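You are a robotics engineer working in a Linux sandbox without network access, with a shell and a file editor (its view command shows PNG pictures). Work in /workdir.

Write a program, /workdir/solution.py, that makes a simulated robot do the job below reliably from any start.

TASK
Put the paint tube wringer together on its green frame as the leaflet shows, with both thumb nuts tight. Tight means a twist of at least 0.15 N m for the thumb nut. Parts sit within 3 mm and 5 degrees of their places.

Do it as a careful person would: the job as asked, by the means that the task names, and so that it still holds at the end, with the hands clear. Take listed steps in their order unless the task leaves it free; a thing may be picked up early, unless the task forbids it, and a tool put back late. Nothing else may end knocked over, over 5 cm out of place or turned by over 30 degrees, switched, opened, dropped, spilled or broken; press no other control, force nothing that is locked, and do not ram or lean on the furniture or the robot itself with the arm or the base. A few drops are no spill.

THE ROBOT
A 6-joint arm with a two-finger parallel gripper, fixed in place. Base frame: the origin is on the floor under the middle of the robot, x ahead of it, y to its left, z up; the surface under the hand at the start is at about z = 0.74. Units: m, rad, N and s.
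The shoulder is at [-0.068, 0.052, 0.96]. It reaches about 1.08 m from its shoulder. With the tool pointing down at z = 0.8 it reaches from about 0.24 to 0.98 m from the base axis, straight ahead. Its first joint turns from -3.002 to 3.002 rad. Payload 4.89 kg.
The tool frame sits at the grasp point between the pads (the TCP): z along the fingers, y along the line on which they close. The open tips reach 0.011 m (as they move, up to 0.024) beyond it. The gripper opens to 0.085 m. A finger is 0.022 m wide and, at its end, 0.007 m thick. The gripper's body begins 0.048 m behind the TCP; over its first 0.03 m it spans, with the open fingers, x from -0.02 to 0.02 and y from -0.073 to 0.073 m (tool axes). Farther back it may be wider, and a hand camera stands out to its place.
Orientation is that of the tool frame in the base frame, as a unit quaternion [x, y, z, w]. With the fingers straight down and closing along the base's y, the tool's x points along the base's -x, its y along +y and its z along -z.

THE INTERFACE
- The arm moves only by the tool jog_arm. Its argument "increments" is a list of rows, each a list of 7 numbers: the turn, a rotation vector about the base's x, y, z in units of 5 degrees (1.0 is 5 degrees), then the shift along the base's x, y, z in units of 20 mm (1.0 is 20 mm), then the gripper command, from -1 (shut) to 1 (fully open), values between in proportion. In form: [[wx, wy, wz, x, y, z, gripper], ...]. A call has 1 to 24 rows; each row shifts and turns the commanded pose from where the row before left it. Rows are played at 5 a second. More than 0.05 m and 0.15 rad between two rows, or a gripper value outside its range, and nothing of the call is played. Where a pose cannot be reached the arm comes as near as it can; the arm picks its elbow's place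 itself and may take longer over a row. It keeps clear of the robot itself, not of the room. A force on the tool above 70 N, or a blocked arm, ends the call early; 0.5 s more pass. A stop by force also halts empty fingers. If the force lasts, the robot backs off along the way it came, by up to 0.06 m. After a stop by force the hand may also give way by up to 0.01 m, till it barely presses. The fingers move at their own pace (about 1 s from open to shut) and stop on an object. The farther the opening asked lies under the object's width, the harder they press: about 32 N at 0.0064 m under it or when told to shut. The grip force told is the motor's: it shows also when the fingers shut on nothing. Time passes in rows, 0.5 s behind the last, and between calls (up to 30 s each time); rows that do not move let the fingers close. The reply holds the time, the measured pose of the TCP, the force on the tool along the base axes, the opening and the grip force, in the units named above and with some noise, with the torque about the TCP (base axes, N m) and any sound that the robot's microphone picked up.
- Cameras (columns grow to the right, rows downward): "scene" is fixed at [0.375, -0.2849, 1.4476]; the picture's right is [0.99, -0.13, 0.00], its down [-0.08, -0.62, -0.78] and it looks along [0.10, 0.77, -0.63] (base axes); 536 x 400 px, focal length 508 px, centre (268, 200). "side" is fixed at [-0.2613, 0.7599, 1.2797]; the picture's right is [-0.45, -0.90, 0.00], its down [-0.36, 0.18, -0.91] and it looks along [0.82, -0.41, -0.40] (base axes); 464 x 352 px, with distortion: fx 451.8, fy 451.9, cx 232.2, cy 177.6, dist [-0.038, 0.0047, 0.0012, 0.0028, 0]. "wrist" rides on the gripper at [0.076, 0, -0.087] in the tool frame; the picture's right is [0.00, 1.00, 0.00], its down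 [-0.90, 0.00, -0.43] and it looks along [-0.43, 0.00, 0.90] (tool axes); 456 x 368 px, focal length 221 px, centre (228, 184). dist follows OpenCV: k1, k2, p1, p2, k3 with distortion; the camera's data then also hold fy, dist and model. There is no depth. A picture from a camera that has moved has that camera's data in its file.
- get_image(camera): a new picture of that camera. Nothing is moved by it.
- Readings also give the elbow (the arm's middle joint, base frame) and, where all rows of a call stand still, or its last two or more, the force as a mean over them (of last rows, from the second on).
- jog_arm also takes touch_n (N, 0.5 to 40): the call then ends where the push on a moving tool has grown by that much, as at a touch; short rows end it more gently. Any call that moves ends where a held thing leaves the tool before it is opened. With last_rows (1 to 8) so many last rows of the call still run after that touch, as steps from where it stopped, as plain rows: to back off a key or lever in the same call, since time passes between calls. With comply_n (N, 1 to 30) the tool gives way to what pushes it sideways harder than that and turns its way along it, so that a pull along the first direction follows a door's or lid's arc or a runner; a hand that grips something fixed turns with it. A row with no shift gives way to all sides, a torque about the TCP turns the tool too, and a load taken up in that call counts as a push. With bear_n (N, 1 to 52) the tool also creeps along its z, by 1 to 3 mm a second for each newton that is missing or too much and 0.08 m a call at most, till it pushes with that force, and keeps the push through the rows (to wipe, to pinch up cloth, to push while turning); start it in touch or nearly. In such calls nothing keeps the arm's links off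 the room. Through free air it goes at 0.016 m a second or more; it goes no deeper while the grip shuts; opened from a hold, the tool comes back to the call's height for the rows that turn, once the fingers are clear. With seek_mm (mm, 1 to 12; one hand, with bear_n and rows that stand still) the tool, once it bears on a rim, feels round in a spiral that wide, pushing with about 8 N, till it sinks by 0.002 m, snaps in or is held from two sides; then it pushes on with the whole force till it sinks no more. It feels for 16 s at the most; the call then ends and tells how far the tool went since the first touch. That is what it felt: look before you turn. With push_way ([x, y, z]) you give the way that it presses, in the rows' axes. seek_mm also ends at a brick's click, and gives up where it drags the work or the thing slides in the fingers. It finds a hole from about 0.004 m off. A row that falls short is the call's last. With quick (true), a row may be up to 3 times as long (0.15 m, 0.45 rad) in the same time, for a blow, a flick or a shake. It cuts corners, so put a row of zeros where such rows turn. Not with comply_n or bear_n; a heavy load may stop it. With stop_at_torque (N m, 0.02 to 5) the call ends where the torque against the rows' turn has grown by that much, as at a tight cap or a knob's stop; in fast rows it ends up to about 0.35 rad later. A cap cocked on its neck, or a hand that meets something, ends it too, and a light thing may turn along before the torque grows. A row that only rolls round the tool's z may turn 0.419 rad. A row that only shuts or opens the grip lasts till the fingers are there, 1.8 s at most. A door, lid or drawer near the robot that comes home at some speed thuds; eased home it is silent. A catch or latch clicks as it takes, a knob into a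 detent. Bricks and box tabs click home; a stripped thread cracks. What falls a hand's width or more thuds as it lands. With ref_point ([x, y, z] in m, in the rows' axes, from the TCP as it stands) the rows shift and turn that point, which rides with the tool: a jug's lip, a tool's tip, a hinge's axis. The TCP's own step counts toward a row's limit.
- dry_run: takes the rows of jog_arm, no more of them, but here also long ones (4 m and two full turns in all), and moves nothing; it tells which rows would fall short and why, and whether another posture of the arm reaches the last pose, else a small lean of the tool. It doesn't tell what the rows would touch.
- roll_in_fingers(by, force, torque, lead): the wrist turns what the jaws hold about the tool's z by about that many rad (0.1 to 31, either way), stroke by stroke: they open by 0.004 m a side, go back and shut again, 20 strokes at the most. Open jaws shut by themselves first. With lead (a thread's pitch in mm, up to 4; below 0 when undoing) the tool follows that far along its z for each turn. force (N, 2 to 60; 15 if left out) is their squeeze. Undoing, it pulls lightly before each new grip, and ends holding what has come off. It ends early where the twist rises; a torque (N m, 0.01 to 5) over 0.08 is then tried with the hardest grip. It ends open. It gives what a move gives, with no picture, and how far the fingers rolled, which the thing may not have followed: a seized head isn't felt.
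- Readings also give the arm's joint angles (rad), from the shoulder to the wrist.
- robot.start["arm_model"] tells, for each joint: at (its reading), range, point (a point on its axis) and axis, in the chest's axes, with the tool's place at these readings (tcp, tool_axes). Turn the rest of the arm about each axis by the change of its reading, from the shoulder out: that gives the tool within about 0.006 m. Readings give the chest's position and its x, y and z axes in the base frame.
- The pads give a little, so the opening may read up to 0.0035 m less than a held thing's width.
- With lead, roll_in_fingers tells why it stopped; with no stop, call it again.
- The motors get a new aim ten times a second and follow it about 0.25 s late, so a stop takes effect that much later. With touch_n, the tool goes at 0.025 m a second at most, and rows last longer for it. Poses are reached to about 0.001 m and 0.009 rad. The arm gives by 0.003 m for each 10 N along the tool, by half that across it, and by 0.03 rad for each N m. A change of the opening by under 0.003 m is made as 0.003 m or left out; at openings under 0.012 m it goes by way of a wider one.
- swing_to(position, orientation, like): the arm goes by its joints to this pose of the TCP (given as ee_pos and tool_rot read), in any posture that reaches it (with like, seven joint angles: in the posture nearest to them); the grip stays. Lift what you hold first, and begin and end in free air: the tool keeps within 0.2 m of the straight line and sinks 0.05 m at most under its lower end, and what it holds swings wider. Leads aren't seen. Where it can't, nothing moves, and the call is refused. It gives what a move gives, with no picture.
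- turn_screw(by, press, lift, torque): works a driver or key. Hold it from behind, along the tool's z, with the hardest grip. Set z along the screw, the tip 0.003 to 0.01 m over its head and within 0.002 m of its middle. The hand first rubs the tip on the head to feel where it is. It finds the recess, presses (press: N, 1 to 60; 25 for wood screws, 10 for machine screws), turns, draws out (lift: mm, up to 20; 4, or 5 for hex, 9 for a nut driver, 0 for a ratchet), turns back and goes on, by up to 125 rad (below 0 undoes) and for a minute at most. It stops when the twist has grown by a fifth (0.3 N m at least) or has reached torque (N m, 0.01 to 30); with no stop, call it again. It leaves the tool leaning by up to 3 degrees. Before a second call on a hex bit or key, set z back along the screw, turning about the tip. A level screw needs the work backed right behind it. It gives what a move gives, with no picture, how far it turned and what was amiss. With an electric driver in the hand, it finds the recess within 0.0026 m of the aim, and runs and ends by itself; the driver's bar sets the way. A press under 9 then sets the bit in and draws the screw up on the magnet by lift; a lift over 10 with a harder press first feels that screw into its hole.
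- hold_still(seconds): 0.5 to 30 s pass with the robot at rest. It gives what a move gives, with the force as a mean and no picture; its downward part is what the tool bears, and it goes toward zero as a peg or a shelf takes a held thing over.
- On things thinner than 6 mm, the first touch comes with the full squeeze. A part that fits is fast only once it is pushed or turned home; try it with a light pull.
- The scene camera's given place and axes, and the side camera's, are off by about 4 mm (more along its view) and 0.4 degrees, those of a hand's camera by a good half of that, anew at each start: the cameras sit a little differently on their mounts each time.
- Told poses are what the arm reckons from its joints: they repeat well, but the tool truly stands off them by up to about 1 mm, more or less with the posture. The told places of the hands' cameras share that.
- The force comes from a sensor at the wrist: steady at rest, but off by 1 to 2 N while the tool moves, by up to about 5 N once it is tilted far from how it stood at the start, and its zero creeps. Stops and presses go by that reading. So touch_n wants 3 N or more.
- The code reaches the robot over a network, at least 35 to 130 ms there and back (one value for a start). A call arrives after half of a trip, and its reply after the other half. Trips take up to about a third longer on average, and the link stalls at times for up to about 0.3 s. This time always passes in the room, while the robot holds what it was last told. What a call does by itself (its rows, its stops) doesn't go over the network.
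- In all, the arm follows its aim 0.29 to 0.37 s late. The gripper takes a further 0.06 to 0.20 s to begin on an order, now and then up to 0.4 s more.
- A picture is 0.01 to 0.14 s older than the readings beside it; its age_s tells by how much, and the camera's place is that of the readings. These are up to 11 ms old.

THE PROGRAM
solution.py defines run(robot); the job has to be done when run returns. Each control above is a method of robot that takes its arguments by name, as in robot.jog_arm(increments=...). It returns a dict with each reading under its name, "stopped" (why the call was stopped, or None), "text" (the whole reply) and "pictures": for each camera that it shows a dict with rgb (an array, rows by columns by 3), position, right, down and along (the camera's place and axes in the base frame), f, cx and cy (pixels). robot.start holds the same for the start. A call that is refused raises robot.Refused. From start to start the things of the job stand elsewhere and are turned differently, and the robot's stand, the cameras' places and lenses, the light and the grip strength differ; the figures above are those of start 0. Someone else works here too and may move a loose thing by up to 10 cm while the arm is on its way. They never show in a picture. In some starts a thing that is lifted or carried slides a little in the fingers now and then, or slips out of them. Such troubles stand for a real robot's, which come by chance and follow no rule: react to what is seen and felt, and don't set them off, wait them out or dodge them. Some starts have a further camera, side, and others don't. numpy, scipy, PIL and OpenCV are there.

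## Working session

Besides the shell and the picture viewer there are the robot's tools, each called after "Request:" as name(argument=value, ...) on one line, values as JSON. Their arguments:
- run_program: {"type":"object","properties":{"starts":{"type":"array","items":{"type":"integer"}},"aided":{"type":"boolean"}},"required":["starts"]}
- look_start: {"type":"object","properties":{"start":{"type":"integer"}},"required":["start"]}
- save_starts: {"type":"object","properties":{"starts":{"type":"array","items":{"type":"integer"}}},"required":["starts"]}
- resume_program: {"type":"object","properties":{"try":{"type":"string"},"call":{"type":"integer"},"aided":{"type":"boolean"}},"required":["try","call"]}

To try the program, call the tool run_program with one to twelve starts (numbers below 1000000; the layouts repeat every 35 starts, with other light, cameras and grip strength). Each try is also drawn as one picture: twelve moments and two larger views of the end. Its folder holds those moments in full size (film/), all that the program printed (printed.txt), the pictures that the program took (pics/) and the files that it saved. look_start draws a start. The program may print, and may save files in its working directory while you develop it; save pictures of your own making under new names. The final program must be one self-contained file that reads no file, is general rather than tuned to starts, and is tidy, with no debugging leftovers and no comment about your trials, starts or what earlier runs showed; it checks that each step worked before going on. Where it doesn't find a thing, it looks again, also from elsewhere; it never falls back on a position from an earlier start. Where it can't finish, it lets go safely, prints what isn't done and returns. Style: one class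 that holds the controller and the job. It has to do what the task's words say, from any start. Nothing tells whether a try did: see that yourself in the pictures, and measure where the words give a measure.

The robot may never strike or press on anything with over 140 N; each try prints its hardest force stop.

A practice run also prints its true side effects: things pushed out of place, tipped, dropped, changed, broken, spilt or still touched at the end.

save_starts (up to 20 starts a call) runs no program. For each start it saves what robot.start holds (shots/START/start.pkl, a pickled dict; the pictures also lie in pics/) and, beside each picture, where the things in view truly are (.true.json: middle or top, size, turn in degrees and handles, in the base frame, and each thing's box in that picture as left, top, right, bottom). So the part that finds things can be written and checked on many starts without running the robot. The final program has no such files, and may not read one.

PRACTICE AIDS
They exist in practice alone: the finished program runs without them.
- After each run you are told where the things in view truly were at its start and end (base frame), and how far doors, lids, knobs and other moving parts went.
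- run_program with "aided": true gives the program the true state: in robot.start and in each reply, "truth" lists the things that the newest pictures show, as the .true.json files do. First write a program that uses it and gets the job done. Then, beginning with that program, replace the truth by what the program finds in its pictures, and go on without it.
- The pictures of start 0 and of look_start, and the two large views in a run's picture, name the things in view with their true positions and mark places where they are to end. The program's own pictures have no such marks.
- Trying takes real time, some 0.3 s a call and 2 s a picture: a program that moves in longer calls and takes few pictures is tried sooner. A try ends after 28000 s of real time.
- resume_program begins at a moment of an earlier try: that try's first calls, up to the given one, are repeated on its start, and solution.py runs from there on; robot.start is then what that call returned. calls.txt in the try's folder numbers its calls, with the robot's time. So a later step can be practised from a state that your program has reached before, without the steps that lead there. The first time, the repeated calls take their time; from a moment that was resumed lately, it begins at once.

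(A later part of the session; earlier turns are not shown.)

```bash
cd /workdir && ls -la . src dev runs | head -100 && wc -l src/*.py && cat src/a_geom.py
```

```text
.:
total 68
drwxr-xr-x  9 agent agent  4096 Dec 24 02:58 .
drwxr-xr-x 22 root  root   4096 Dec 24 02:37 ..
drwxr-xr-x  2 agent agent  4096 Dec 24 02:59 dev
drwxr-xr-x  2 agent agent  4096 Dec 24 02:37 pics
drwxr-xr-x 32 agent agent  4096 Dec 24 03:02 runs
drwxr-xr-x 37 agent agent  4096 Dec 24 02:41 shots
-rw-r--r--  1 agent agent 31395 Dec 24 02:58 solution.py
drwxr-xr-x  2 agent agent  4096 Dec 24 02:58 src
drwxr-xr-x  3 agent agent  4096 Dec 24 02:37 start0
drwxr-xr-x  2 agent agent  4096 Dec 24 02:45 v

dev:
total 72
drwxr-xr-x 2 agent agent 4096 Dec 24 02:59 .
drwxr-xr-x 9 agent agent 4096 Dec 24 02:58 ..
-rw-r--r-- 1 agent agent 1796 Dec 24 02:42 base.py
-rw-r--r-- 1 agent agent  710 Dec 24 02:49 fit0.pkl
-rw-r--r-- 1 agent agent  710 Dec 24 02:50 fit1.pkl
-rw-r--r-- 1 agent agent 2926 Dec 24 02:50 fit2.py
-rw-r--r-- 1 agent agent 5641 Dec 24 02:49 fitdims.py
-rw-r--r-- 1 agent agent 5792 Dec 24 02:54 frames.pkl
-rw-r--r-- 1 agent agent 2350 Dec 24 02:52 layout.py
-rw-r--r-- 1 agent agent  757 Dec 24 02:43 mont.py
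-rw-r--r-- 1 agent agent  815 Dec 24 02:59 rec.py
-rw-r--r-- 1 agent agent  660 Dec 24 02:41 sheet.py
-rw-r--r-- 1 agent agent 2207 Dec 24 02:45 tri.py
-rw-r--r-- 1 agent agent  620 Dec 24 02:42 truth.py
-rw-r--r-- 1 agent agent 6901 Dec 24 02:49 vis.py

runs:
total 128
drwxr-xr-x 32 agent agent 4096 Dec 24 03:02 .
drwxr-xr-x  9 agent agent 4096 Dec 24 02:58 ..
drwxr-xr-x  3 agent agent 4096 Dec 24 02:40 002_start1
drwxr-xr-x  4 agent agent 4096 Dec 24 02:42 004_start0
drwxr-xr-x  4 agent agent 4096 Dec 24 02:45 005_start0
drwxr-xr-x  4 agent agent 4096 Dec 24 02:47 006_start0
drwxr-xr-x  4 agent agent 4096 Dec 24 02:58 007_start0
drwxr-xr-x  4 agent agent 4096 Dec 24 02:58 007_start27
drwxr-xr-x  4 agent agent 4096 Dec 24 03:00 008_start1
drwxr-xr-x  4 agent agent 4096 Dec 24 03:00 008_start10
drwxr-xr-x  4 agent agent 4096 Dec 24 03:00 008_start12
drwxr-xr-x  4 agent agent 4096 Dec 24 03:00 008_start13
drwxr-xr-x  4 agent agent 4096 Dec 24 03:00 008_start14
drwxr-xr-x  4 agent agent 4096 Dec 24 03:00 008_start15
drwxr-xr-x  4 agent agent 4096 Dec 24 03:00 008_start2
drwxr-xr-x  4 agent agent 4096 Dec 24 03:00 008_start3
drwxr-xr-x  4 agent agent 4096 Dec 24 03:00 008_start5
drwxr-xr-x  4 agent agent 4096 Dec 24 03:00 008_start6
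drwxr-xr-x  4 agent agent 4096 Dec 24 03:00 008_start7
drwxr-xr-x  4 agent agent 4096 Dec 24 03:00 008_start9
drwxr-xr-x  4 agent agent 4096 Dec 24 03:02 009_start16
drwxr-xr-x  4 agent agent 4096 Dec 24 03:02 009_start18
drwxr-xr-x  4 agent agent 4096 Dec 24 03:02 009_start20
drwxr-xr-x  4 agent agent 4096 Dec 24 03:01 009_start21
drwxr-xr-x  4 agent agent 4096 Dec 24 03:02 009_start23
drwxr-xr-x  4 agent agent 4096 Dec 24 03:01 009_start24
drwxr-xr-x  4 agent agent 4096 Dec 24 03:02 009_start26
drwxr-xr-x  4 agent agent 4096 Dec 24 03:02 009_start28
drwxr-xr-x  4 agent agent 4096 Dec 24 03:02 009_start30
drwxr-xr-x  4 agent agent 4096 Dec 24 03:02 009_start31
drwxr-xr-x  4 agent agent 4096 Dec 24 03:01 009_start32
drwxr-xr-x  4 agent agent 4096 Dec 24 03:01 009_start33

src:
total 52
drwxr-xr-x 2 agent agent  4096 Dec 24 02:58 .
drwxr-xr-x 9 agent agent  4096 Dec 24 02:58 ..
-rw-r--r-- 1 agent agent 10212 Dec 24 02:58 a_geom.py
-rw-r--r-- 1 agent agent  8477 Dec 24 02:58 b_view.py
-rw-r--r-- 1 agent agent 11410 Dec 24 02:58 c_ctrl.py
-rw-r--r-- 1 agent agent   358 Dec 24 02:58 y_survey.py
-rw-r--r-- 1 agent agent   938 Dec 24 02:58 z_dev.py
  247 src/a_geom.py
  160 src/b_view.py
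  217 src/c_ctrl.py
    8 src/y_survey.py
   32 src/z_dev.py
  664 total
"""Assembles the paint tube wringer on its frame, guided by the hand camera and by touch."""

from itertools import product
from types import SimpleNamespace

import cv2
import numpy as np
from scipy.spatial import ConvexHull
from scipy.spatial.transform import Rotation

MM = 0.001
DEG = np.pi / 180
TABLE_HEIGHT = 0.74
UP = np.array([0.0, 0.0, 1.0])
FINGERS_DOWN = np.diag([-1.0, 1.0, -1.0])
FULL_OPENING = 85 * MM


# Poses are 4 x 4 matrices.

def pose(position=(0, 0, 0), rotation=None):
    matrix = np.eye(4)
    matrix[:3, 3] = position
    if rotation is not None:
        matrix[:3, :3] = rotation
    return matrix


def turn(vector):
    return Rotation.from_rotvec(np.array(vector, float)).as_matrix()


def turn_vector(rotation):
    return Rotation.from_matrix(rotation).as_rotvec()


def inverse(matrix):
    return pose(-matrix[:3, 3] @ matrix[:3, :3], matrix[:3, :3].T)


def moved(matrix, shift, vector=(0, 0, 0)):
    """The pose shifted, and turned about its own origin, in the outer axes."""
    return pose(matrix[:3, 3] + shift, turn(vector) @ matrix[:3, :3])


def carry(matrix, points):
    return np.asarray(points, float) @ matrix[:3, :3].T + matrix[:3, 3]


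def unit(vectors):
    return vectors / np.maximum(np.linalg.norm(vectors, axis=-1, keepdims=True), 1e-12)


def apart(first, second):
    return np.linalg.norm(first[:3, 3] - second[:3, 3])


def bearing(vector):
    return np.arctan2(vector[1], vector[0])


def wrapped(angle):
    return (angle + np.pi) % (2 * np.pi) - np.pi


def swing(start, end):
    """The shortest rotation vector that takes one direction to another."""
    normal = np.cross(start, end)
    return unit(normal) * np.arctan2(np.linalg.norm(normal), start @ end)


def hand_axes(heading, lean=0.0):
    """Fingers down, leaning towards the heading; the camera trails and looks that way too."""
    return turn(UP * heading) @ turn([0, -lean, 0]) @ FINGERS_DOWN


# A shape has lines (edges to look for), tubes (round walls) and convex solids.

def shape(lines=(), hulls=(), tubes=(), spacing=1.5):
    """Builds a shape in metres from line ends, corner clouds and (start, end, radius) in mm."""
    points, tangents = [np.zeros((0, 3))], [np.zeros((0, 3))]
    for start, end in np.array(lines, float).reshape(-1, 2, 3):
        points.append(dotted(start, end, spacing))
        tangents.append(np.tile(unit(end - start), (len(points[-1]), 1)))
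    corners = [np.array(hull, float) * MM for hull in hulls]
    return SimpleNamespace(
        points=np.vstack(points) * MM, tangents=np.vstack(tangents), corners=corners,
        solids=[np.unique(ConvexHull(c).equations.round(7), axis=0) for c in corners],
        tubes=[(np.array(a) * MM, np.array(b) * MM, radius * MM) for a, b, radius in tubes],
        radius=np.linalg.norm(np.vstack(corners), axis=1).max(), spacing=spacing * MM)


def dotted(start, end, spacing):
    count = max(1, round(np.linalg.norm(end - start) / spacing))
    return start + np.outer((np.arange(count) + 0.5) / count, end - start)


def layer(outline, level, axis=2):
    return np.insert(np.array(outline, float), axis, level, axis=1)


def rim(outline, level, axis=2):
    corners = layer(outline, level, axis)
    return list(zip(corners, np.roll(corners, -1, axis=0)))


def prism(outline, low, high, axis=2):
    return np.vstack([layer(outline, low, axis), layer(outline, high, axis)])


def prism_lines(outline, low, high, axis=2):
    sides = zip(layer(outline, low, axis), layer(outline, high, axis))
    return rim(outline, low, axis) + rim(outline, high, axis) + list(sides)


def oblong(x0, x1, y0, y1):
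    return [(x0, y0), (x1, y0), (x1, y1), (x0, y1)]


def ring(radius, centre=(0, 0), count=32):
    angles = np.arange(count) * 2 * np.pi / count
    return np.c_[np.cos(angles), np.sin(angles)] * radius + centre


def frame_shape():
    """The frame: x runs along the rollers towards the knob, y away from the label."""
    base, stop = oblong(-61.7, 61.7, -44.7, 44.7), oblong(-55.8, -52.5, -19.9, 19.9)
    cheek = [(8.5, 12), (35.9, 12), (27.9, 92), (10.4, 92), (8.5, 89.2)]
    upright = cheek[1:] + [(8.5, 33.8), (-8.5, 33.8)] + [(-y, z) for y, z in cheek[:0:-1]]
    lines = prism_lines(base, 0, 12) + prism_lines(stop, 12, 46.8)
    hulls, tubes = [prism(base, 0, 12), prism(stop, 12, 46.8)], []
    for side in (-1, 1):
        inner, outer, stud = side * 39.15, side * 50.85, (side * 45, side * 18)
        guide = [(inner, 12), (side * 35.3, 12), (side * 35.3, 41.7), (inner, 47.8)]
        tab = oblong(side * 61.7, side * 81.9, -11.8, 11.8)
        lines += prism_lines(upright, inner, outer, 0) + prism_lines(tab, 0, 7.4)
        lines += rim(ring(4.3, (side * 72, 0), 16), 9.8) + rim(ring(2.9, stud, 12), 113.3)
        hulls += [prism(oblong(inner, outer, -9, 9), 12, 33.8), prism(tab, 0, 7.4),
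                  prism(ring(2.9, stud, 8), 92, 113.5)]
        tubes.append(((*stud, 92), (*stud, 112), 2.9))
        for half in (-1, 1):
            lines += prism_lines(guide, half * 8.5, half * 22.2, 1)
            hulls += [prism([(half * y, z) for y, z in cheek], inner, outer, 0),
                      prism(guide, half * 8.5, half * 22.2, 1)]
    return shape(lines, hulls, tubes, spacing=2.0)


def turned_shape(sections, axis, lines=(), spacing=1.5):
    """A round part from its sections (start, end, radius) along one axis."""
    lines, hulls, tubes = list(lines), [], []
    for start, end, radius in sections:
        circle = ring(radius, count=int(8 + 2 * radius))
        lines += rim(circle, start, axis) + rim(circle, end, axis)
        hulls.append(prism(circle, start, end, axis))
        tubes.append((np.eye(3)[axis] * start, np.eye(3)[axis] * end, radius))
    return shape(lines, hulls, tubes, spacing)


def slider_shape(height):
    """An H-shaped block: its flanges face along x and straddle an upright."""
    half = [(9.2, -11.9), (9.2, 11.9), (6.7, 11.9), (6.7, 7.6), (-6.7, 7.6), (-6.7, 11.9)]
    boxes = oblong(-9.2, -6.7, -11.9, 11.9), oblong(6.7, 9.2, -11.9, 11.9), oblong(-9, 9, -7.6, 7.6)
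    return shape(prism_lines(half + [(-x, -y) for x, y in half], -height / 2, height / 2),
                 [prism(box, -height / 2, height / 2) for box in boxes], spacing=1.0)


def plate_shape():
    outline = oblong(-57.7, 57.7, -27.7, 27.7)
    holes = rim(ring(3.7, (45, 18), 20), 4.8) + rim(ring(3.7, (-45, -18), 20), 4.8)
    return shape(prism_lines(outline, -5, 4.8) + holes, [prism(outline, -5, 4.8)], spacing=2.0)


FRAME = frame_shape()
ROLLER_SECTIONS = [(-33.8, 33.8, 13.3), (-50.4, -33.8, 7.9), (33.8, 50.4, 7.9)]
DRIVE_ROLLER = turned_shape(ROLLER_SECTIONS + [(50.4, 71.5, 5), (71.5, 84.5, 20.5)], 0, spacing=2.0)
UPPER_ROLLER = turned_shape(ROLLER_SECTIONS, 0, spacing=2.0)
SPACER, BLOCK, PLATE = slider_shape(12), slider_shape(14), plate_shape()
NUT = turned_shape([(-2.5, 7.8, 12.8), (-8, -2.5, 8)], 2, rim(ring(3, count=16), 7.8))


def tip_reach(opening):
    """How far the finger tips stand beyond the tool's centre at an opening."""
    return np.sqrt((57.5 * MM) ** 2 - (opening / 2 - 5.7 * MM) ** 2) - 33 * MM


def finger_shape(opening):
    """The pads and the linkage behind them, in the tool's axes."""
    gap, tip = opening / 2 / MM, tip_reach(opening) / MM
    pad = [(gap, tip + 0.3), (gap + 7.5, tip + 0.3), (gap + 7.5, tip - 38), (gap, tip - 38)]
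    back = [(gap + 7, tip - 15), (gap + 15, tip - 22), (gap + 16, tip - 38), (gap + 7, tip - 38)]
    link = [(gap, tip - 38), (gap + 30, tip - 40), (74, -80), (4, -80)]
    hulls = [prism(oblong(-30, 30, -45, 45), -100, -62)]
    for side in (-1, 1):
        for outline, half in ((pad, 11.3), (back, 9), (link, 21)):
            hulls.append(prism([(side * y, z) for y, z in outline], -half, half, 0))
    return shape(hulls=hulls)


def hand_balls(opening):
    """Balls (x, y, z, radius) that fill the fingers, the hand, its camera and the wrist."""
    gap, tip = opening / 2 / MM, tip_reach(opening) / MM
    balls = [(x, gap + 3.5, tip - depth, 3.5) for x in (-8, 0, 8) for depth in (3, 9, 16, 24, 32)]
    for x in (-1, 1):
        balls += [(4 * x, gap + 8, tip - 25, 6), (4 * x, gap + 11, tip - 35, 8)]
        for share in (0, 0.33, 0.67, 1):
            balls += [(14 * x, gap + 7.5 + share * (5.7 - gap), (tip - 44.5) * (1 - share) - 77.5 * share, 6),
                      (6 * x, gap + 25 + share * (36 - gap), (tip - 51) * (1 - share) - 78 * share, 10)]
    balls += [(0, 30, -80, 22)]
    balls += [(x, -y, z, radius) for x, y, z, radius in balls]
    balls += [(0, 0, -82, 24), (0, 0, -110, 42), (82, 0, -100, 27), (58, 0, -128, 20)]
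    balls += [(0, 0, -z, 55) for z in (145, 190, 235, 280)]
    return np.array(balls) * MM


def distance_to(model, points):
    """A lower bound of the distance from each point to a shape; below zero inside."""
    return np.min([(points @ planes[:, :3].T + planes[:, 3]).max(axis=1) for planes in model.solids], axis=0)


def hidden(points, eye, model):
    """Tells for each point whether the shape lies between it and the eye."""
    rays = eye - points
    result = np.zeros(len(points), bool)
    for planes in model.solids:
        height = points @ planes[:, :3].T + planes[:, 3] + 0.15 * MM
        rate = rays @ planes[:, :3].T
        cut = -height / np.where(np.abs(rate) < 1e-9, 1e-9, rate)
        enter = np.where(rate <= -1e-9, cut, 0).max(axis=1, initial=0)
        leave = np.where(rate > -1e-9, cut, 1).min(axis=1, initial=1)
        result |= enter < leave
    return result


def outline_points(model, eye):
    """Points and tangents of the edges and round walls of a shape, as seen from the eye."""
    points, tangents = [model.points], [model.tangents]
    for start, end, radius in model.tubes:
        axis = unit(end - start)
        out = (eye - start) - axis * ((eye - start) @ axis)
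        cosine = radius / max(np.linalg.norm(out), 1e-9)
        for side in (-1, 1) if cosine < 0.9 else ():
            across = side * np.sqrt(1 - cosine ** 2) * np.cross(axis, unit(out))
            points.append(dotted(start, end, model.spacing) + radius * (cosine * unit(out) + across))
            tangents.append(np.tile(axis, (len(points[-1]), 1)))
    return np.vstack(points), np.vstack(tangents)
```

```bash
cd /workdir && cat src/b_view.py
```

```text
# A view is a picture with its camera's pose. "Things" are pairs of a shape and its pose.

def make_view(picture):
    image = picture["rgb"].astype(np.float32)
    smooth = cv2.GaussianBlur(np.sqrt(image + 8) * 20, (0, 0), 0.6)
    axes = np.array([picture["right"], picture["down"], picture["along"]]).T
    return SimpleNamespace(
        image=image, f=picture["f"], centre=np.array([picture["cx"], picture["cy"]]) - 0.5,
        camera=pose(picture["position"], Rotation.from_matrix(axes).as_matrix()),
        slopes=[cv2.Sobel(smooth, -1, *order, scale=1 / 8) for order in ((1, 0), (0, 1))],
        blind=np.zeros(image.shape[:2], bool))


def project(view, points):
    seen = carry(inverse(view.camera), points)
    return seen[..., :2] / np.maximum(seen[..., 2:], 0.005) * view.f + view.centre


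def on_level(view, pixels, level):
    """Where the rays through pixels meet a level plane."""
    flat = (np.asarray(pixels, float) - view.centre) / view.f
    rays = np.concatenate([flat, np.ones_like(flat[..., :1])], axis=-1) @ view.camera[:3, :3].T
    return view.camera[:3, 3] + rays * (level - view.camera[2, 3]) / np.minimum(rays[..., 2:], -0.02)


def in_picture(view, pixels, margin=0):
    """Tells for each pixel whether it lies in the picture and clear of the hand."""
    height, width = view.blind.shape
    inside = np.all((pixels >= margin) & (pixels < (width - 1 - margin, height - 1 - margin)), axis=1)
    columns, rows = pixels[inside].round().astype(int).T
    inside[inside] = ~view.blind[rows, columns]
    return inside


def silhouette(view, things, grow=0):
    mask = np.zeros(view.blind.shape, np.uint8)
    for model, placing in things:
        for corners in model.corners:
            pixels = np.clip(project(view, carry(placing, corners)), -3000, 3000)
            cv2.fillConvexPoly(mask, cv2.convexHull((pixels * 8).round().astype(np.int32)), 1, shift=3)
    return cv2.dilate(mask, np.ones((2 * grow + 1,) * 2, np.uint8)) > 0


def visible_edges(view, model, placing, others=()):
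    """The edge points of a shape that a view shows, with their pixels and pixel normals."""
    eye = view.camera[:3, 3]
    own_eye = carry(inverse(placing), eye)
    own, tangents = outline_points(model, own_eye)
    points = carry(placing, own)
    pixels = project(view, points)
    along = project(view, carry(placing, own + 0.1 * MM * tangents)) - pixels
    keep = in_picture(view, pixels, 4)
    keep &= np.linalg.norm(along, axis=1) * np.linalg.norm(points - eye, axis=1) > 0.03 * MM * view.f
    keep[keep] = ~hidden(own[keep], own_eye, model)
    for other, where in others:
        back = inverse(where)
        keep[keep] = ~hidden(carry(back, points[keep]), carry(back, eye), other)
    along = unit(along[keep])
    return points[keep], pixels[keep], np.c_[-along[:, 1], along[:, 0]]


def find_edges(view, pixels, normals, reach):
    """Looks along each normal for the likeliest colour step: its offset and its strength."""
    offsets = np.arange(-np.ceil(2 * reach) - 1, np.ceil(2 * reach) + 2) / 2
    where = (pixels[:, None] + offsets[:, None] * normals[:, None]).astype(np.float32)
    across = sum(cv2.remap(slope, where, None, cv2.INTER_CUBIC) * normals[:, k, None, None]
                 for k, slope in enumerate(view.slopes))
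    strength = np.linalg.norm(across, axis=2)
    left, middle, right = strength[:, :-2], strength[:, 1:-1], strength[:, 2:]
    merit = (middle >= left) * (middle > right) * np.sqrt(middle) * np.exp(-(offsets[1:-1] / reach) ** 2)
    best = np.arange(len(pixels)), merit.argmax(axis=1)
    fine = 0.25 * (right - left)[best] / np.maximum((2 * middle - left - right)[best], 1e-6)
    return offsets[1:-1][best[1]] + np.clip(fine, -0.25, 0.25), middle[best] * (merit[best] > 0)


def edge_equations(view, model, placing, others, reach):
    """How the edges in a view answer to steps of the shape and of the camera, and their misses."""
    points, pixels, normals = visible_edges(view, model, placing, others)
    if not len(points):
        return np.zeros((0, 12)), np.zeros(0), np.zeros(0)
    misses, strength = find_edges(view, pixels, normals, reach)
    seen = carry(inverse(view.camera), points)
    rate = np.c_[normals, -(normals * seen[:, :2]).sum(axis=1) / seen[:, 2]] * view.f / seen[:, 2:]
    outer = rate @ view.camera[:3, :3].T
    rows = np.c_[outer, np.cross(points - placing[:3, 3], outer), -rate, -np.cross(seen, rate)]
    return rows, misses, np.clip((strength - 2.5) / 8, 0, 1)


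def refine(views, model, placing, play, axes=np.eye(3), others=(), reaches=(3, 2, 1.5, 1.2),
           camera_play=(0, 0)):
    """Fits a shape to the edges in the views, and with camera_play the camera's mount too.

    play is the doubt in the shape's place (3 in mm) and turn (3 in degrees) along the axes.
    The result has the pose, the mount's change and the share of the edges that were found.
    """
    doubt = np.r_[play, np.repeat(camera_play, 3)] * np.tile(np.repeat([MM, DEG], 3), 2)
    scale = np.kron(np.diag([1, 1, 0, 0]), axes) + np.diag(np.repeat([0, 1], 6))
    scale, total, mount = scale * doubt, np.zeros(12), np.eye(4)
    for reach in reaches:
        shifted = [SimpleNamespace(**{**vars(view), "camera": view.camera @ mount}) for view in views]
        rows, misses, trust = map(np.concatenate, zip(
            *(edge_equations(view, model, placing, others, reach) for view in shifted)))
        rows, step = rows @ scale, np.zeros(12)
        for softness in (1.0, 0.6, 0.4, 0.3, 0.3):
            weights = trust / (1 + ((misses - rows @ step) / (softness * reach)) ** 2) ** 2
            step = np.linalg.solve((rows.T * weights) @ rows + np.eye(12), (rows.T * weights) @ misses - total)
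        total, change = total + step, scale @ step
        placing, mount = moved(placing, change[:3], change[3:6]), mount @ pose(change[6:9], turn(change[9:]))
    found = trust * (np.abs(misses - rows @ step) < 0.7)
    return SimpleNamespace(pose=placing, mount=mount, share=found.sum() / max(len(found), 20), count=len(found))


def ramp(values, low, high):
    return np.clip((values - low) / (high - low), 0, 1)


def colour_maps(view):
    """How well each pixel suits each material, from 0 to 1, judged against the table's colour."""
    if not hasattr(view, "colours"):
        logs = np.log(cv2.GaussianBlur(view.image, (0, 0), 0.7) + 6)
        warm, yellow, light = logs[..., 0] - logs[..., 1], logs[..., 1] - logs[..., 2], logs[..., 1]
        view.colours = {"green": ramp(warm, 0.0, -0.2) * ramp(yellow, -0.08, 0.0)}
    return view.colours


def blobs(mask, least):
    """The pixels (column, row) of each patch of the mask that has at least so many."""
    count, labels, stats, _ = cv2.connectedComponentsWithStats(mask.astype(np.uint8))
    return [np.argwhere(labels == k)[:, ::-1] for k in range(1, count) if stats[k, cv2.CC_STAT_AREA] >= least]


def patch_area(view, pixels, level):
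    """The area that a patch of pixels shows to the camera, if it lies at this level."""
    seen = carry(inverse(view.camera), on_level(view, pixels.mean(axis=0), level))
    return len(pixels) * (seen[2] / view.f) ** 2 * seen[2] / np.linalg.norm(seen)


def search(view, model, colour, placings, reach, others=()):
    """Slides each of the poses over the picture by up to reach pixels; gives (score, pose), best first."""
    suits = np.pad(np.where(view.blind | silhouette(view, others), np.nan, colour), reach, constant_values=np.nan)
    results = []
    for placing in placings:
        inside = silhouette(view, [(model, placing)]).astype(np.uint8)
        around = cv2.dilate(inside, np.ones((7, 7), np.uint8))
        x, y, width, height = cv2.boundingRect(around)
        if not inside.any():
            continue
        crop = suits[y:y + height + 2 * reach, x:x + width + 2 * reach]
        known, crop = np.float32(~np.isnan(crop)), np.float32(np.nan_to_num(crop))
        score = 0
        for sign, mask in ((1, inside), (-1, around - inside)):
            mask = np.float32(mask[y:y + height, x:x + width])
            seen = np.maximum(cv2.matchTemplate(known, mask, cv2.TM_CCORR), 0.3 * mask.sum() + 1)
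            score = score + sign * cv2.matchTemplate(crop, mask, cv2.TM_CCORR) / seen
        _, best, _, at = cv2.minMaxLoc(score)
        pixel = project(view, placing[:3, 3]) + at - reach
        results.append((best, pose(on_level(view, pixel, placing[2, 3]), placing[:3, :3])))
    return sorted(results, key=lambda result: -result[0])
```

```bash
cd /workdir && cat src/c_ctrl.py src/y_survey.py src/z_dev.py; cat dev/rec.py dev/mont.py dev/truth.py
```

```text
class Wringer:
    """Drives the arm and puts the wringer together."""

    def __init__(self, robot):
        self.robot = robot
        self.note(robot.start)
        self.aim = self.tool
        self.opening = FULL_OPENING
        self.told_mount = inverse(self.tool) @ make_view(robot.start["pictures"]["wrist"]).camera
        self.mount = self.told_mount
        self.arm = self.measure_arm(robot.start)
        self.table = TABLE_HEIGHT
        self.frame = None
        self.fixtures = []
        self.fitted = []
        self.loose = []
        self.held = None

    # The arm

    @staticmethod
    def measure_arm(start):
        model = start["arm_model"]
        points, axes = np.array(model["point"]), np.array(model["axis"])
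        links = np.diff(points[[1, 3, 4]], axis=0)
        last = np.array(model["tcp"]) - points[5]
        return SimpleNamespace(
            shoulder=points[0] + start["chest position"], offset=(points[5] - points[0]) @ axes[1],
            span=np.linalg.norm(np.cross(links, axes[1]), axis=1).sum(),
            wrist=abs(last @ axes[5]), hand=last @ axes[6], roll_limit=model["range"][6][1])

    def posture(self, tool):
        """How much stretch the arm has to spare at a tool pose, and its last joint's angle."""
        arm = self.arm
        wrist = tool[:3, 3] - arm.hand * tool[:3, 2] - arm.shoulder
        swivel = bearing(wrist) - np.arcsin(min(1.0, arm.offset / np.hypot(*wrist[:2])))
        side = np.array([-np.sin(swivel), np.cos(swivel), 0])
        ahead = unit(np.cross(tool[:3, 2], side))
        stretch = np.linalg.norm(wrist - arm.wrist * ahead - arm.offset * side)
        return arm.span - stretch, np.arctan2(ahead @ tool[:3, 1], -ahead @ tool[:3, 0])

    def reachable(self, tool, spare=6 * MM):
        stretch, roll = self.posture(tool)
        return spare <= stretch < 0.55 and abs(roll) < self.arm.roll_limit - 0.12

    def pulled_in(self, tool):
        """The pose, drawn towards the shoulder as far as the arm needs."""
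        inwards = unit((self.arm.shoulder - tool[:3, 3]) * (1, 1, 0))
        for _ in range(3):
            tool = moved(tool, inwards * max(0.0, 4 * MM - self.posture(tool)[0]))
        return tool

    def note(self, reply):
        self.reply = reply
        self.tool = pose(reply["ee_pos"], Rotation.from_quat(reply["tool_rot"]).as_matrix())
        self.width = reply["width"]

    def follow(self, poses, rest=0, **options):
        """Plays one row for each pose and then rest still ones; tells whether all were played."""
        poses = list(poses)
        poses += [poses[-1] if poses else self.aim] * rest
        grip = float(np.clip(2 * self.opening / FULL_OPENING - 1, -1, 1))
        while poses:
            chunk, poses = [self.aim] + poses[:24], poses[24:]
            rows = [np.r_[turn_vector(new[:3, :3] @ old[:3, :3].T) / (5 * DEG),
                          (new[:3, 3] - old[:3, 3]) / (20 * MM), grip].tolist()
                    for old, new in zip(chunk, chunk[1:])]
            self.note(self.robot.jog_arm(increments=rows, **options))
            self.aim = chunk[-1]
            if self.reply["stopped"] or apart(self.tool, self.aim) > 10 * MM:
                self.aim = self.tool
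                return False
        return True

    def between(self, start, goal, step=35 * MM):
        """Poses on the straight way to the goal; the wrist turns the way that its joint allows."""
        lean = swing(start[:3, 2], goal[:3, 2])
        roll = turn_vector((turn(lean) @ start[:3, :3]).T @ goal[:3, :3])[2]
        joint = self.posture(goal)[1] - self.posture(start)[1]
        roll += 2 * np.pi * round((joint - roll) / (2 * np.pi))
        count = int(np.ceil(max(apart(start, goal) / step, np.hypot(roll, np.linalg.norm(lean)) / 0.14, 0.5)))
        return [pose(start[:3, 3] + share * (goal[:3, 3] - start[:3, 3]),
                     turn(share * lean) @ start[:3, :3] @ turn(UP * share * roll))
                for share in np.arange(1, count + 1) / count]

    def obstacles(self, but=None):
        return self.fixtures + [(part.kind.shape, part.pose) for part in self.fitted + self.loose if part is not but]

    def clearance(self, tool, opening, things):
        """The least gap that the hand and what it holds leave to the things."""
        balls = hand_balls(opening)
        if self.held:
            points = carry(self.held.pose, self.held.kind.shape.points[::3])
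            balls = np.vstack([balls, np.c_[points, np.zeros(len(points))]])
        centres, gap = carry(tool, balls[:, :3]), 0.1
        for model, placing in things:
            near = np.linalg.norm(centres - placing[:3, 3], axis=1) < model.radius + balls[:, 3] + 0.03
            if near.any():
                gaps = distance_to(model, carry(inverse(placing), centres[near])) - balls[near, 3]
                gap = min(gap, gaps.min())
        return gap

    def travel(self, goal, rest=3):
        """Goes to the goal through free air, by the lowest way that clears everything."""
        things = self.obstacles()
        opening = self.width if self.held else max(self.width, self.opening)
        enough = min(20 * MM, *(self.clearance(end, opening, things) - 2 * MM for end in (self.aim, goal)))
        lowest = self.table + (0.075 if apart(self.aim, goal) > 0.03 else 0)
        for level in lowest + np.arange(0, 0.2, 0.03):
            tops = [self.pulled_in(moved(end, UP * max(0.0, level - end[2, 3]))) for end in (self.aim, goal)]
            across = [self.pulled_in(tool) for tool in self.between(*tops, step=30 * MM)]
            if all(self.clearance(tool, opening, things) >= enough for tool in across):
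                break
        way = [self.aim]
        for tool in tops[:1] + across + [goal]:
            way += self.between(way[-1], tool) if not np.allclose(way[-1], tool) else []
        return self.follow(way[1:], rest)

    # Seeing

    def look(self):
        view = make_view(self.robot.get_image(camera="wrist")["pictures"]["wrist"])
        view.tool = pose(self.tool[:3, 3], view.camera[:3, :3] @ self.told_mount[:3, :3].T)
        view.camera = view.tool @ self.mount
        view.blind = silhouette(view, [(finger_shape(self.width), view.tool)], grow=2)
        return view

    def vantage(self, target, distance, heading, slope):
        """The tool pose at which the camera looks at the target, by slope degrees off straight down."""
        axes = hand_axes(heading, slope * DEG - np.arccos(self.mount[2, 2]))
        camera = np.asarray(target) - distance * axes @ self.mount[:3, 2]
        return pose(camera - axes @ self.mount[:3, 3], axes)

    def look_at(self, target, distance, heading=None, slope=10, lowest=0.065):
        """Takes a picture of the target from the nearest vantage that the arm can take."""
        if heading is None:
            heading = bearing(target - self.arm.shoulder)
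        options = product((0, 0.03, 0.07), range(-150, 181, 15), range(0, 56, 5))
        things = self.obstacles()
        for back, aside, steep in sorted(options, key=lambda o: 600 * o[0] + 0.4 * abs(o[1]) + abs(o[2] - slope)):
            tool = self.vantage(target, distance + back, heading + aside * DEG, steep)
            if (tool[2, 3] > self.table + lowest and self.reachable(tool)
                    and self.clearance(tool, FULL_OPENING, things) > 15 * MM):
                self.travel(tool)
                return self.look()
        return None

    # The frame

    def green_places(self, view):
        """Where a view shows green things as large as the frame, the largest first."""
        level = self.table + 0.03
        patches = sorted(blobs((colour_maps(view)["green"] > 0.5) & ~view.blind, 100), key=len, reverse=True)
        places = [on_level(view, patch.mean(axis=0), level) for patch in patches
                  if 0.005 < patch_area(view, patch, level) < 0.03]
        return [place for place in places if 0.3 < np.hypot(*place[:2]) < 1.15]

    def match_frame(self, view):
        for place in self.green_places(view)[:3]:
            placings = [pose((*place[:2], self.table), turn(UP * yaw * DEG)) for yaw in range(0, 180, 6)]
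            for _ in range(2):
                score, best = search(view, FRAME, colour_maps(view)["green"], placings, 25)[0]
                placings = [moved(best, 0, UP * yaw * DEG) for yaw in range(-12, 13, 3)]
            fit = refine([view], FRAME, best, (9, 9, 3, 0, 0, 5))
            print("frame match", round(score, 2), round(fit.share, 2))
            if score > 0.55 and fit.share > 0.25:
                return fit.pose
        return None

    def frame_leads(self):
        """Places worth a look for the frame: green things in sight, then all round the arm."""
        for picture in self.robot.start["pictures"].values():
            yield from self.green_places(make_view(picture))[:2]
        for aside in (0, 30, -30, 60, -60, 90, -90):
            angle = np.clip(bearing(self.robot.start["ee_pos"]) + aside * DEG, -2.5, 2.5)
            yield np.array([0.8 * np.cos(angle), 0.8 * np.sin(angle), self.table])

    def find_frame(self):
        for lead in self.frame_leads():
            view = self.look_at(lead, 0.42, slope=20, lowest=0.31)
            self.frame = self.match_frame(view) if view else None
            if self.frame is not None:
                self.fixtures = [(FRAME, self.frame)]
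                return view
        raise RuntimeError("the green frame wasn't found")

    def face_frame(self, views):
        """Turns the frame's pose so that its label is where the views show it."""
        label = layer(list(product(range(-24, 25, 3), (-37, -35, -33))), 12) * MM
        options, brightness = [self.frame, moved(self.frame, 0, UP * np.pi)], []
        for placing in options:
            shades = []
            for view in views:
                pixels = project(view, carry(placing, label))
                shown = in_picture(view, pixels) & ~hidden(label, carry(inverse(placing), view.camera[:3, 3]), FRAME)
                columns, rows = pixels[shown].round().astype(int).T
                shades += list(1 - colour_maps(view)["green"][rows, columns])
            brightness.append(np.mean(shades) if shades else 0.5)
        print("label", np.round(brightness, 2))
        self.frame = options[int(np.argmax(brightness))]

    def calibrate(self):
        """Looks at the frame from several sides and fits both its pose and the camera's mount."""
        middle = carry(self.frame, UP * 0.06)
        outward = bearing(middle - self.arm.shoulder)
        stations = ((0, 45, 0.2), (-60, 30, 0.2), (-130, 5, 0.21), (0, 5, 0.27), (60, 30, 0.2), (115, 5, 0.21))
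        views = [self.look_at(middle, distance, outward + aside * DEG, slope, lowest=0.15)
                 for aside, slope, distance in stations]
        views = [view for view in views if view]
        self.face_frame(views)
        fit = refine(views, FRAME, self.frame, (9, 9, 2, 0, 0, 3), camera_play=(3, 0.3),
                     reaches=(6, 5, 4, 3, 2, 1.5, 1.2, 1.2))
        self.frame, self.mount, self.table = fit.pose, self.mount @ fit.mount, fit.pose[2, 3]
        self.fixtures[0] = (FRAME, self.frame)
        print("frame", np.round(self.frame[:3, 3] / MM, 1), round(bearing(self.frame[:, 0]) / DEG, 2), "share", round(fit.share, 2),
              "mount", np.round(self.mount[:3, 3] / MM, 2), np.round(turn_vector(fit.mount[:3, :3]) / DEG, 2))


def run(robot):
    job = Wringer(robot)
    job.find_frame()
    job.calibrate()
    for x, y in ((0.25, 0.08), (0.25, -0.15), (0, -0.15), (-0.25, -0.15), (-0.25, 0.08), (0, 0.1)):
        job.look_at(carry(job.frame, (x, y, 0)), 0.3, bearing(job.frame[:, 1]), 15, lowest=0.15)
    robot.extra.update(frame=job.frame, mount=job.mount, told=job.told_mount)


_run = run


def run(robot):
    import builtins, pickle, time, traceback

    class Recorder:
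        def __init__(self):
            self.start, self.Refused, self.log, self.extra = robot.start, robot.Refused, [], {}

        def __getattr__(self, name):
            def call(**kw):
                reply = getattr(robot, name)(**kw)
                self.log.append((name, kw, reply))
                return reply
            return call
    rec = Recorder()
    np.set_printoptions(suppress=True, linewidth=200)
    out = open('notes.txt', 'w')
    def quiet(*a, **k):
        builtins.print('[%d]' % len(rec.log), *a, file=out, flush=True)
    globals()['print'] = quiet
    try:
        _run(rec)
    except Exception:
        quiet(traceback.format_exc())
        raise
    finally:
        quiet('cpu', round(time.process_time()))
        pickle.dump(dict(start=robot.start, log=rec.log, extra=rec.extra), open('rec.pkl', 'wb'))
import pickle,glob,sys,numpy as np
sys.path.insert(0,'/workdir/dev'); sys.path.insert(0,'/workdir')
from mont import mont
np.set_printoptions(suppress=True,precision=2,linewidth=200)
def load(run): return pickle.load(open(f'/workdir/runs/{run}/rec.pkl','rb'))
def pics(rec): return [(i+1,r['pictures']['wrist']) for i,(n,k,r) in enumerate(rec['log']) if n=='get_image' and 'wrist' in r['pictures']]
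if __name__=='__main__':
    P=pics(load(sys.argv[1])); sel=eval(sys.argv[2]) if len(sys.argv)>2 else None
    if sel: P=[p for p in P if p[0] in sel]
    crop=eval(sys.argv[5]) if len(sys.argv)>5 else (0,0,456,368)
    mont([p['rgb'][crop[1]:crop[3],crop[0]:crop[2]].copy() for _,p in P],int(sys.argv[3]) if len(sys.argv)>3 else 4,'/workdir/v/m.png',float(sys.argv[4]) if len(sys.argv)>4 else 0.8,[i for i,_ in P])
import sys,pickle,numpy as np,cv2
def mont(ims,cols,out,scale=1.0,labels=None):
    ims=[cv2.resize(cv2.cvtColor(i,cv2.COLOR_RGB2BGR),None,fx=scale,fy=scale,interpolation=cv2.INTER_CUBIC) for i in ims]
    h=max(i.shape[0] for i in ims); w=max(i.shape[1] for i in ims)
    rows=-(-len(ims)//cols); M=np.zeros((rows*h,cols*w,3),np.uint8)
    for k,i in enumerate(ims):
        if labels: cv2.putText(i,str(labels[k]),(4,16),0,0.55,(0,255,255),1)
        M[k//cols*h:k//cols*h+i.shape[0],k%cols*w:k%cols*w+i.shape[1]]=i
    cv2.imwrite(out,M)
if __name__=='__main__':
    L=pickle.load(open(sys.argv[1],'rb')); idx=eval(sys.argv[2])
    mont([L[i]['pic']['rgb'] for i in idx],int(sys.argv[3]),'v/m.png',float(sys.argv[4]),[f"{i} {L[i]['tag']}" for i in idx])
import json,glob
def truth(s):
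    out={}
    for f in glob.glob(f'shots/{s}/pics/*.true.json'):
        for t in json.load(open(f))['things']:
            out[(t['name'],tuple(t['centre']))]=t
    return list(out.values())
if __name__=='__main__':
    names=set()
    for s in range(35):
        T=truth(s)
        names|={t['name'] for t in T}
        print(s,len([t for t in T if 'colour' not in t['name'] and 'knurled' not in t['name']]),[(t['name'][:7],t['centre'][2],t['tilt']) for t in T if ('roller' in t['name']) or t['tilt']!=0], sorted({t['foot_top_z'][0] for t in T if 'nut' in t['name']}))
    print(names)
```

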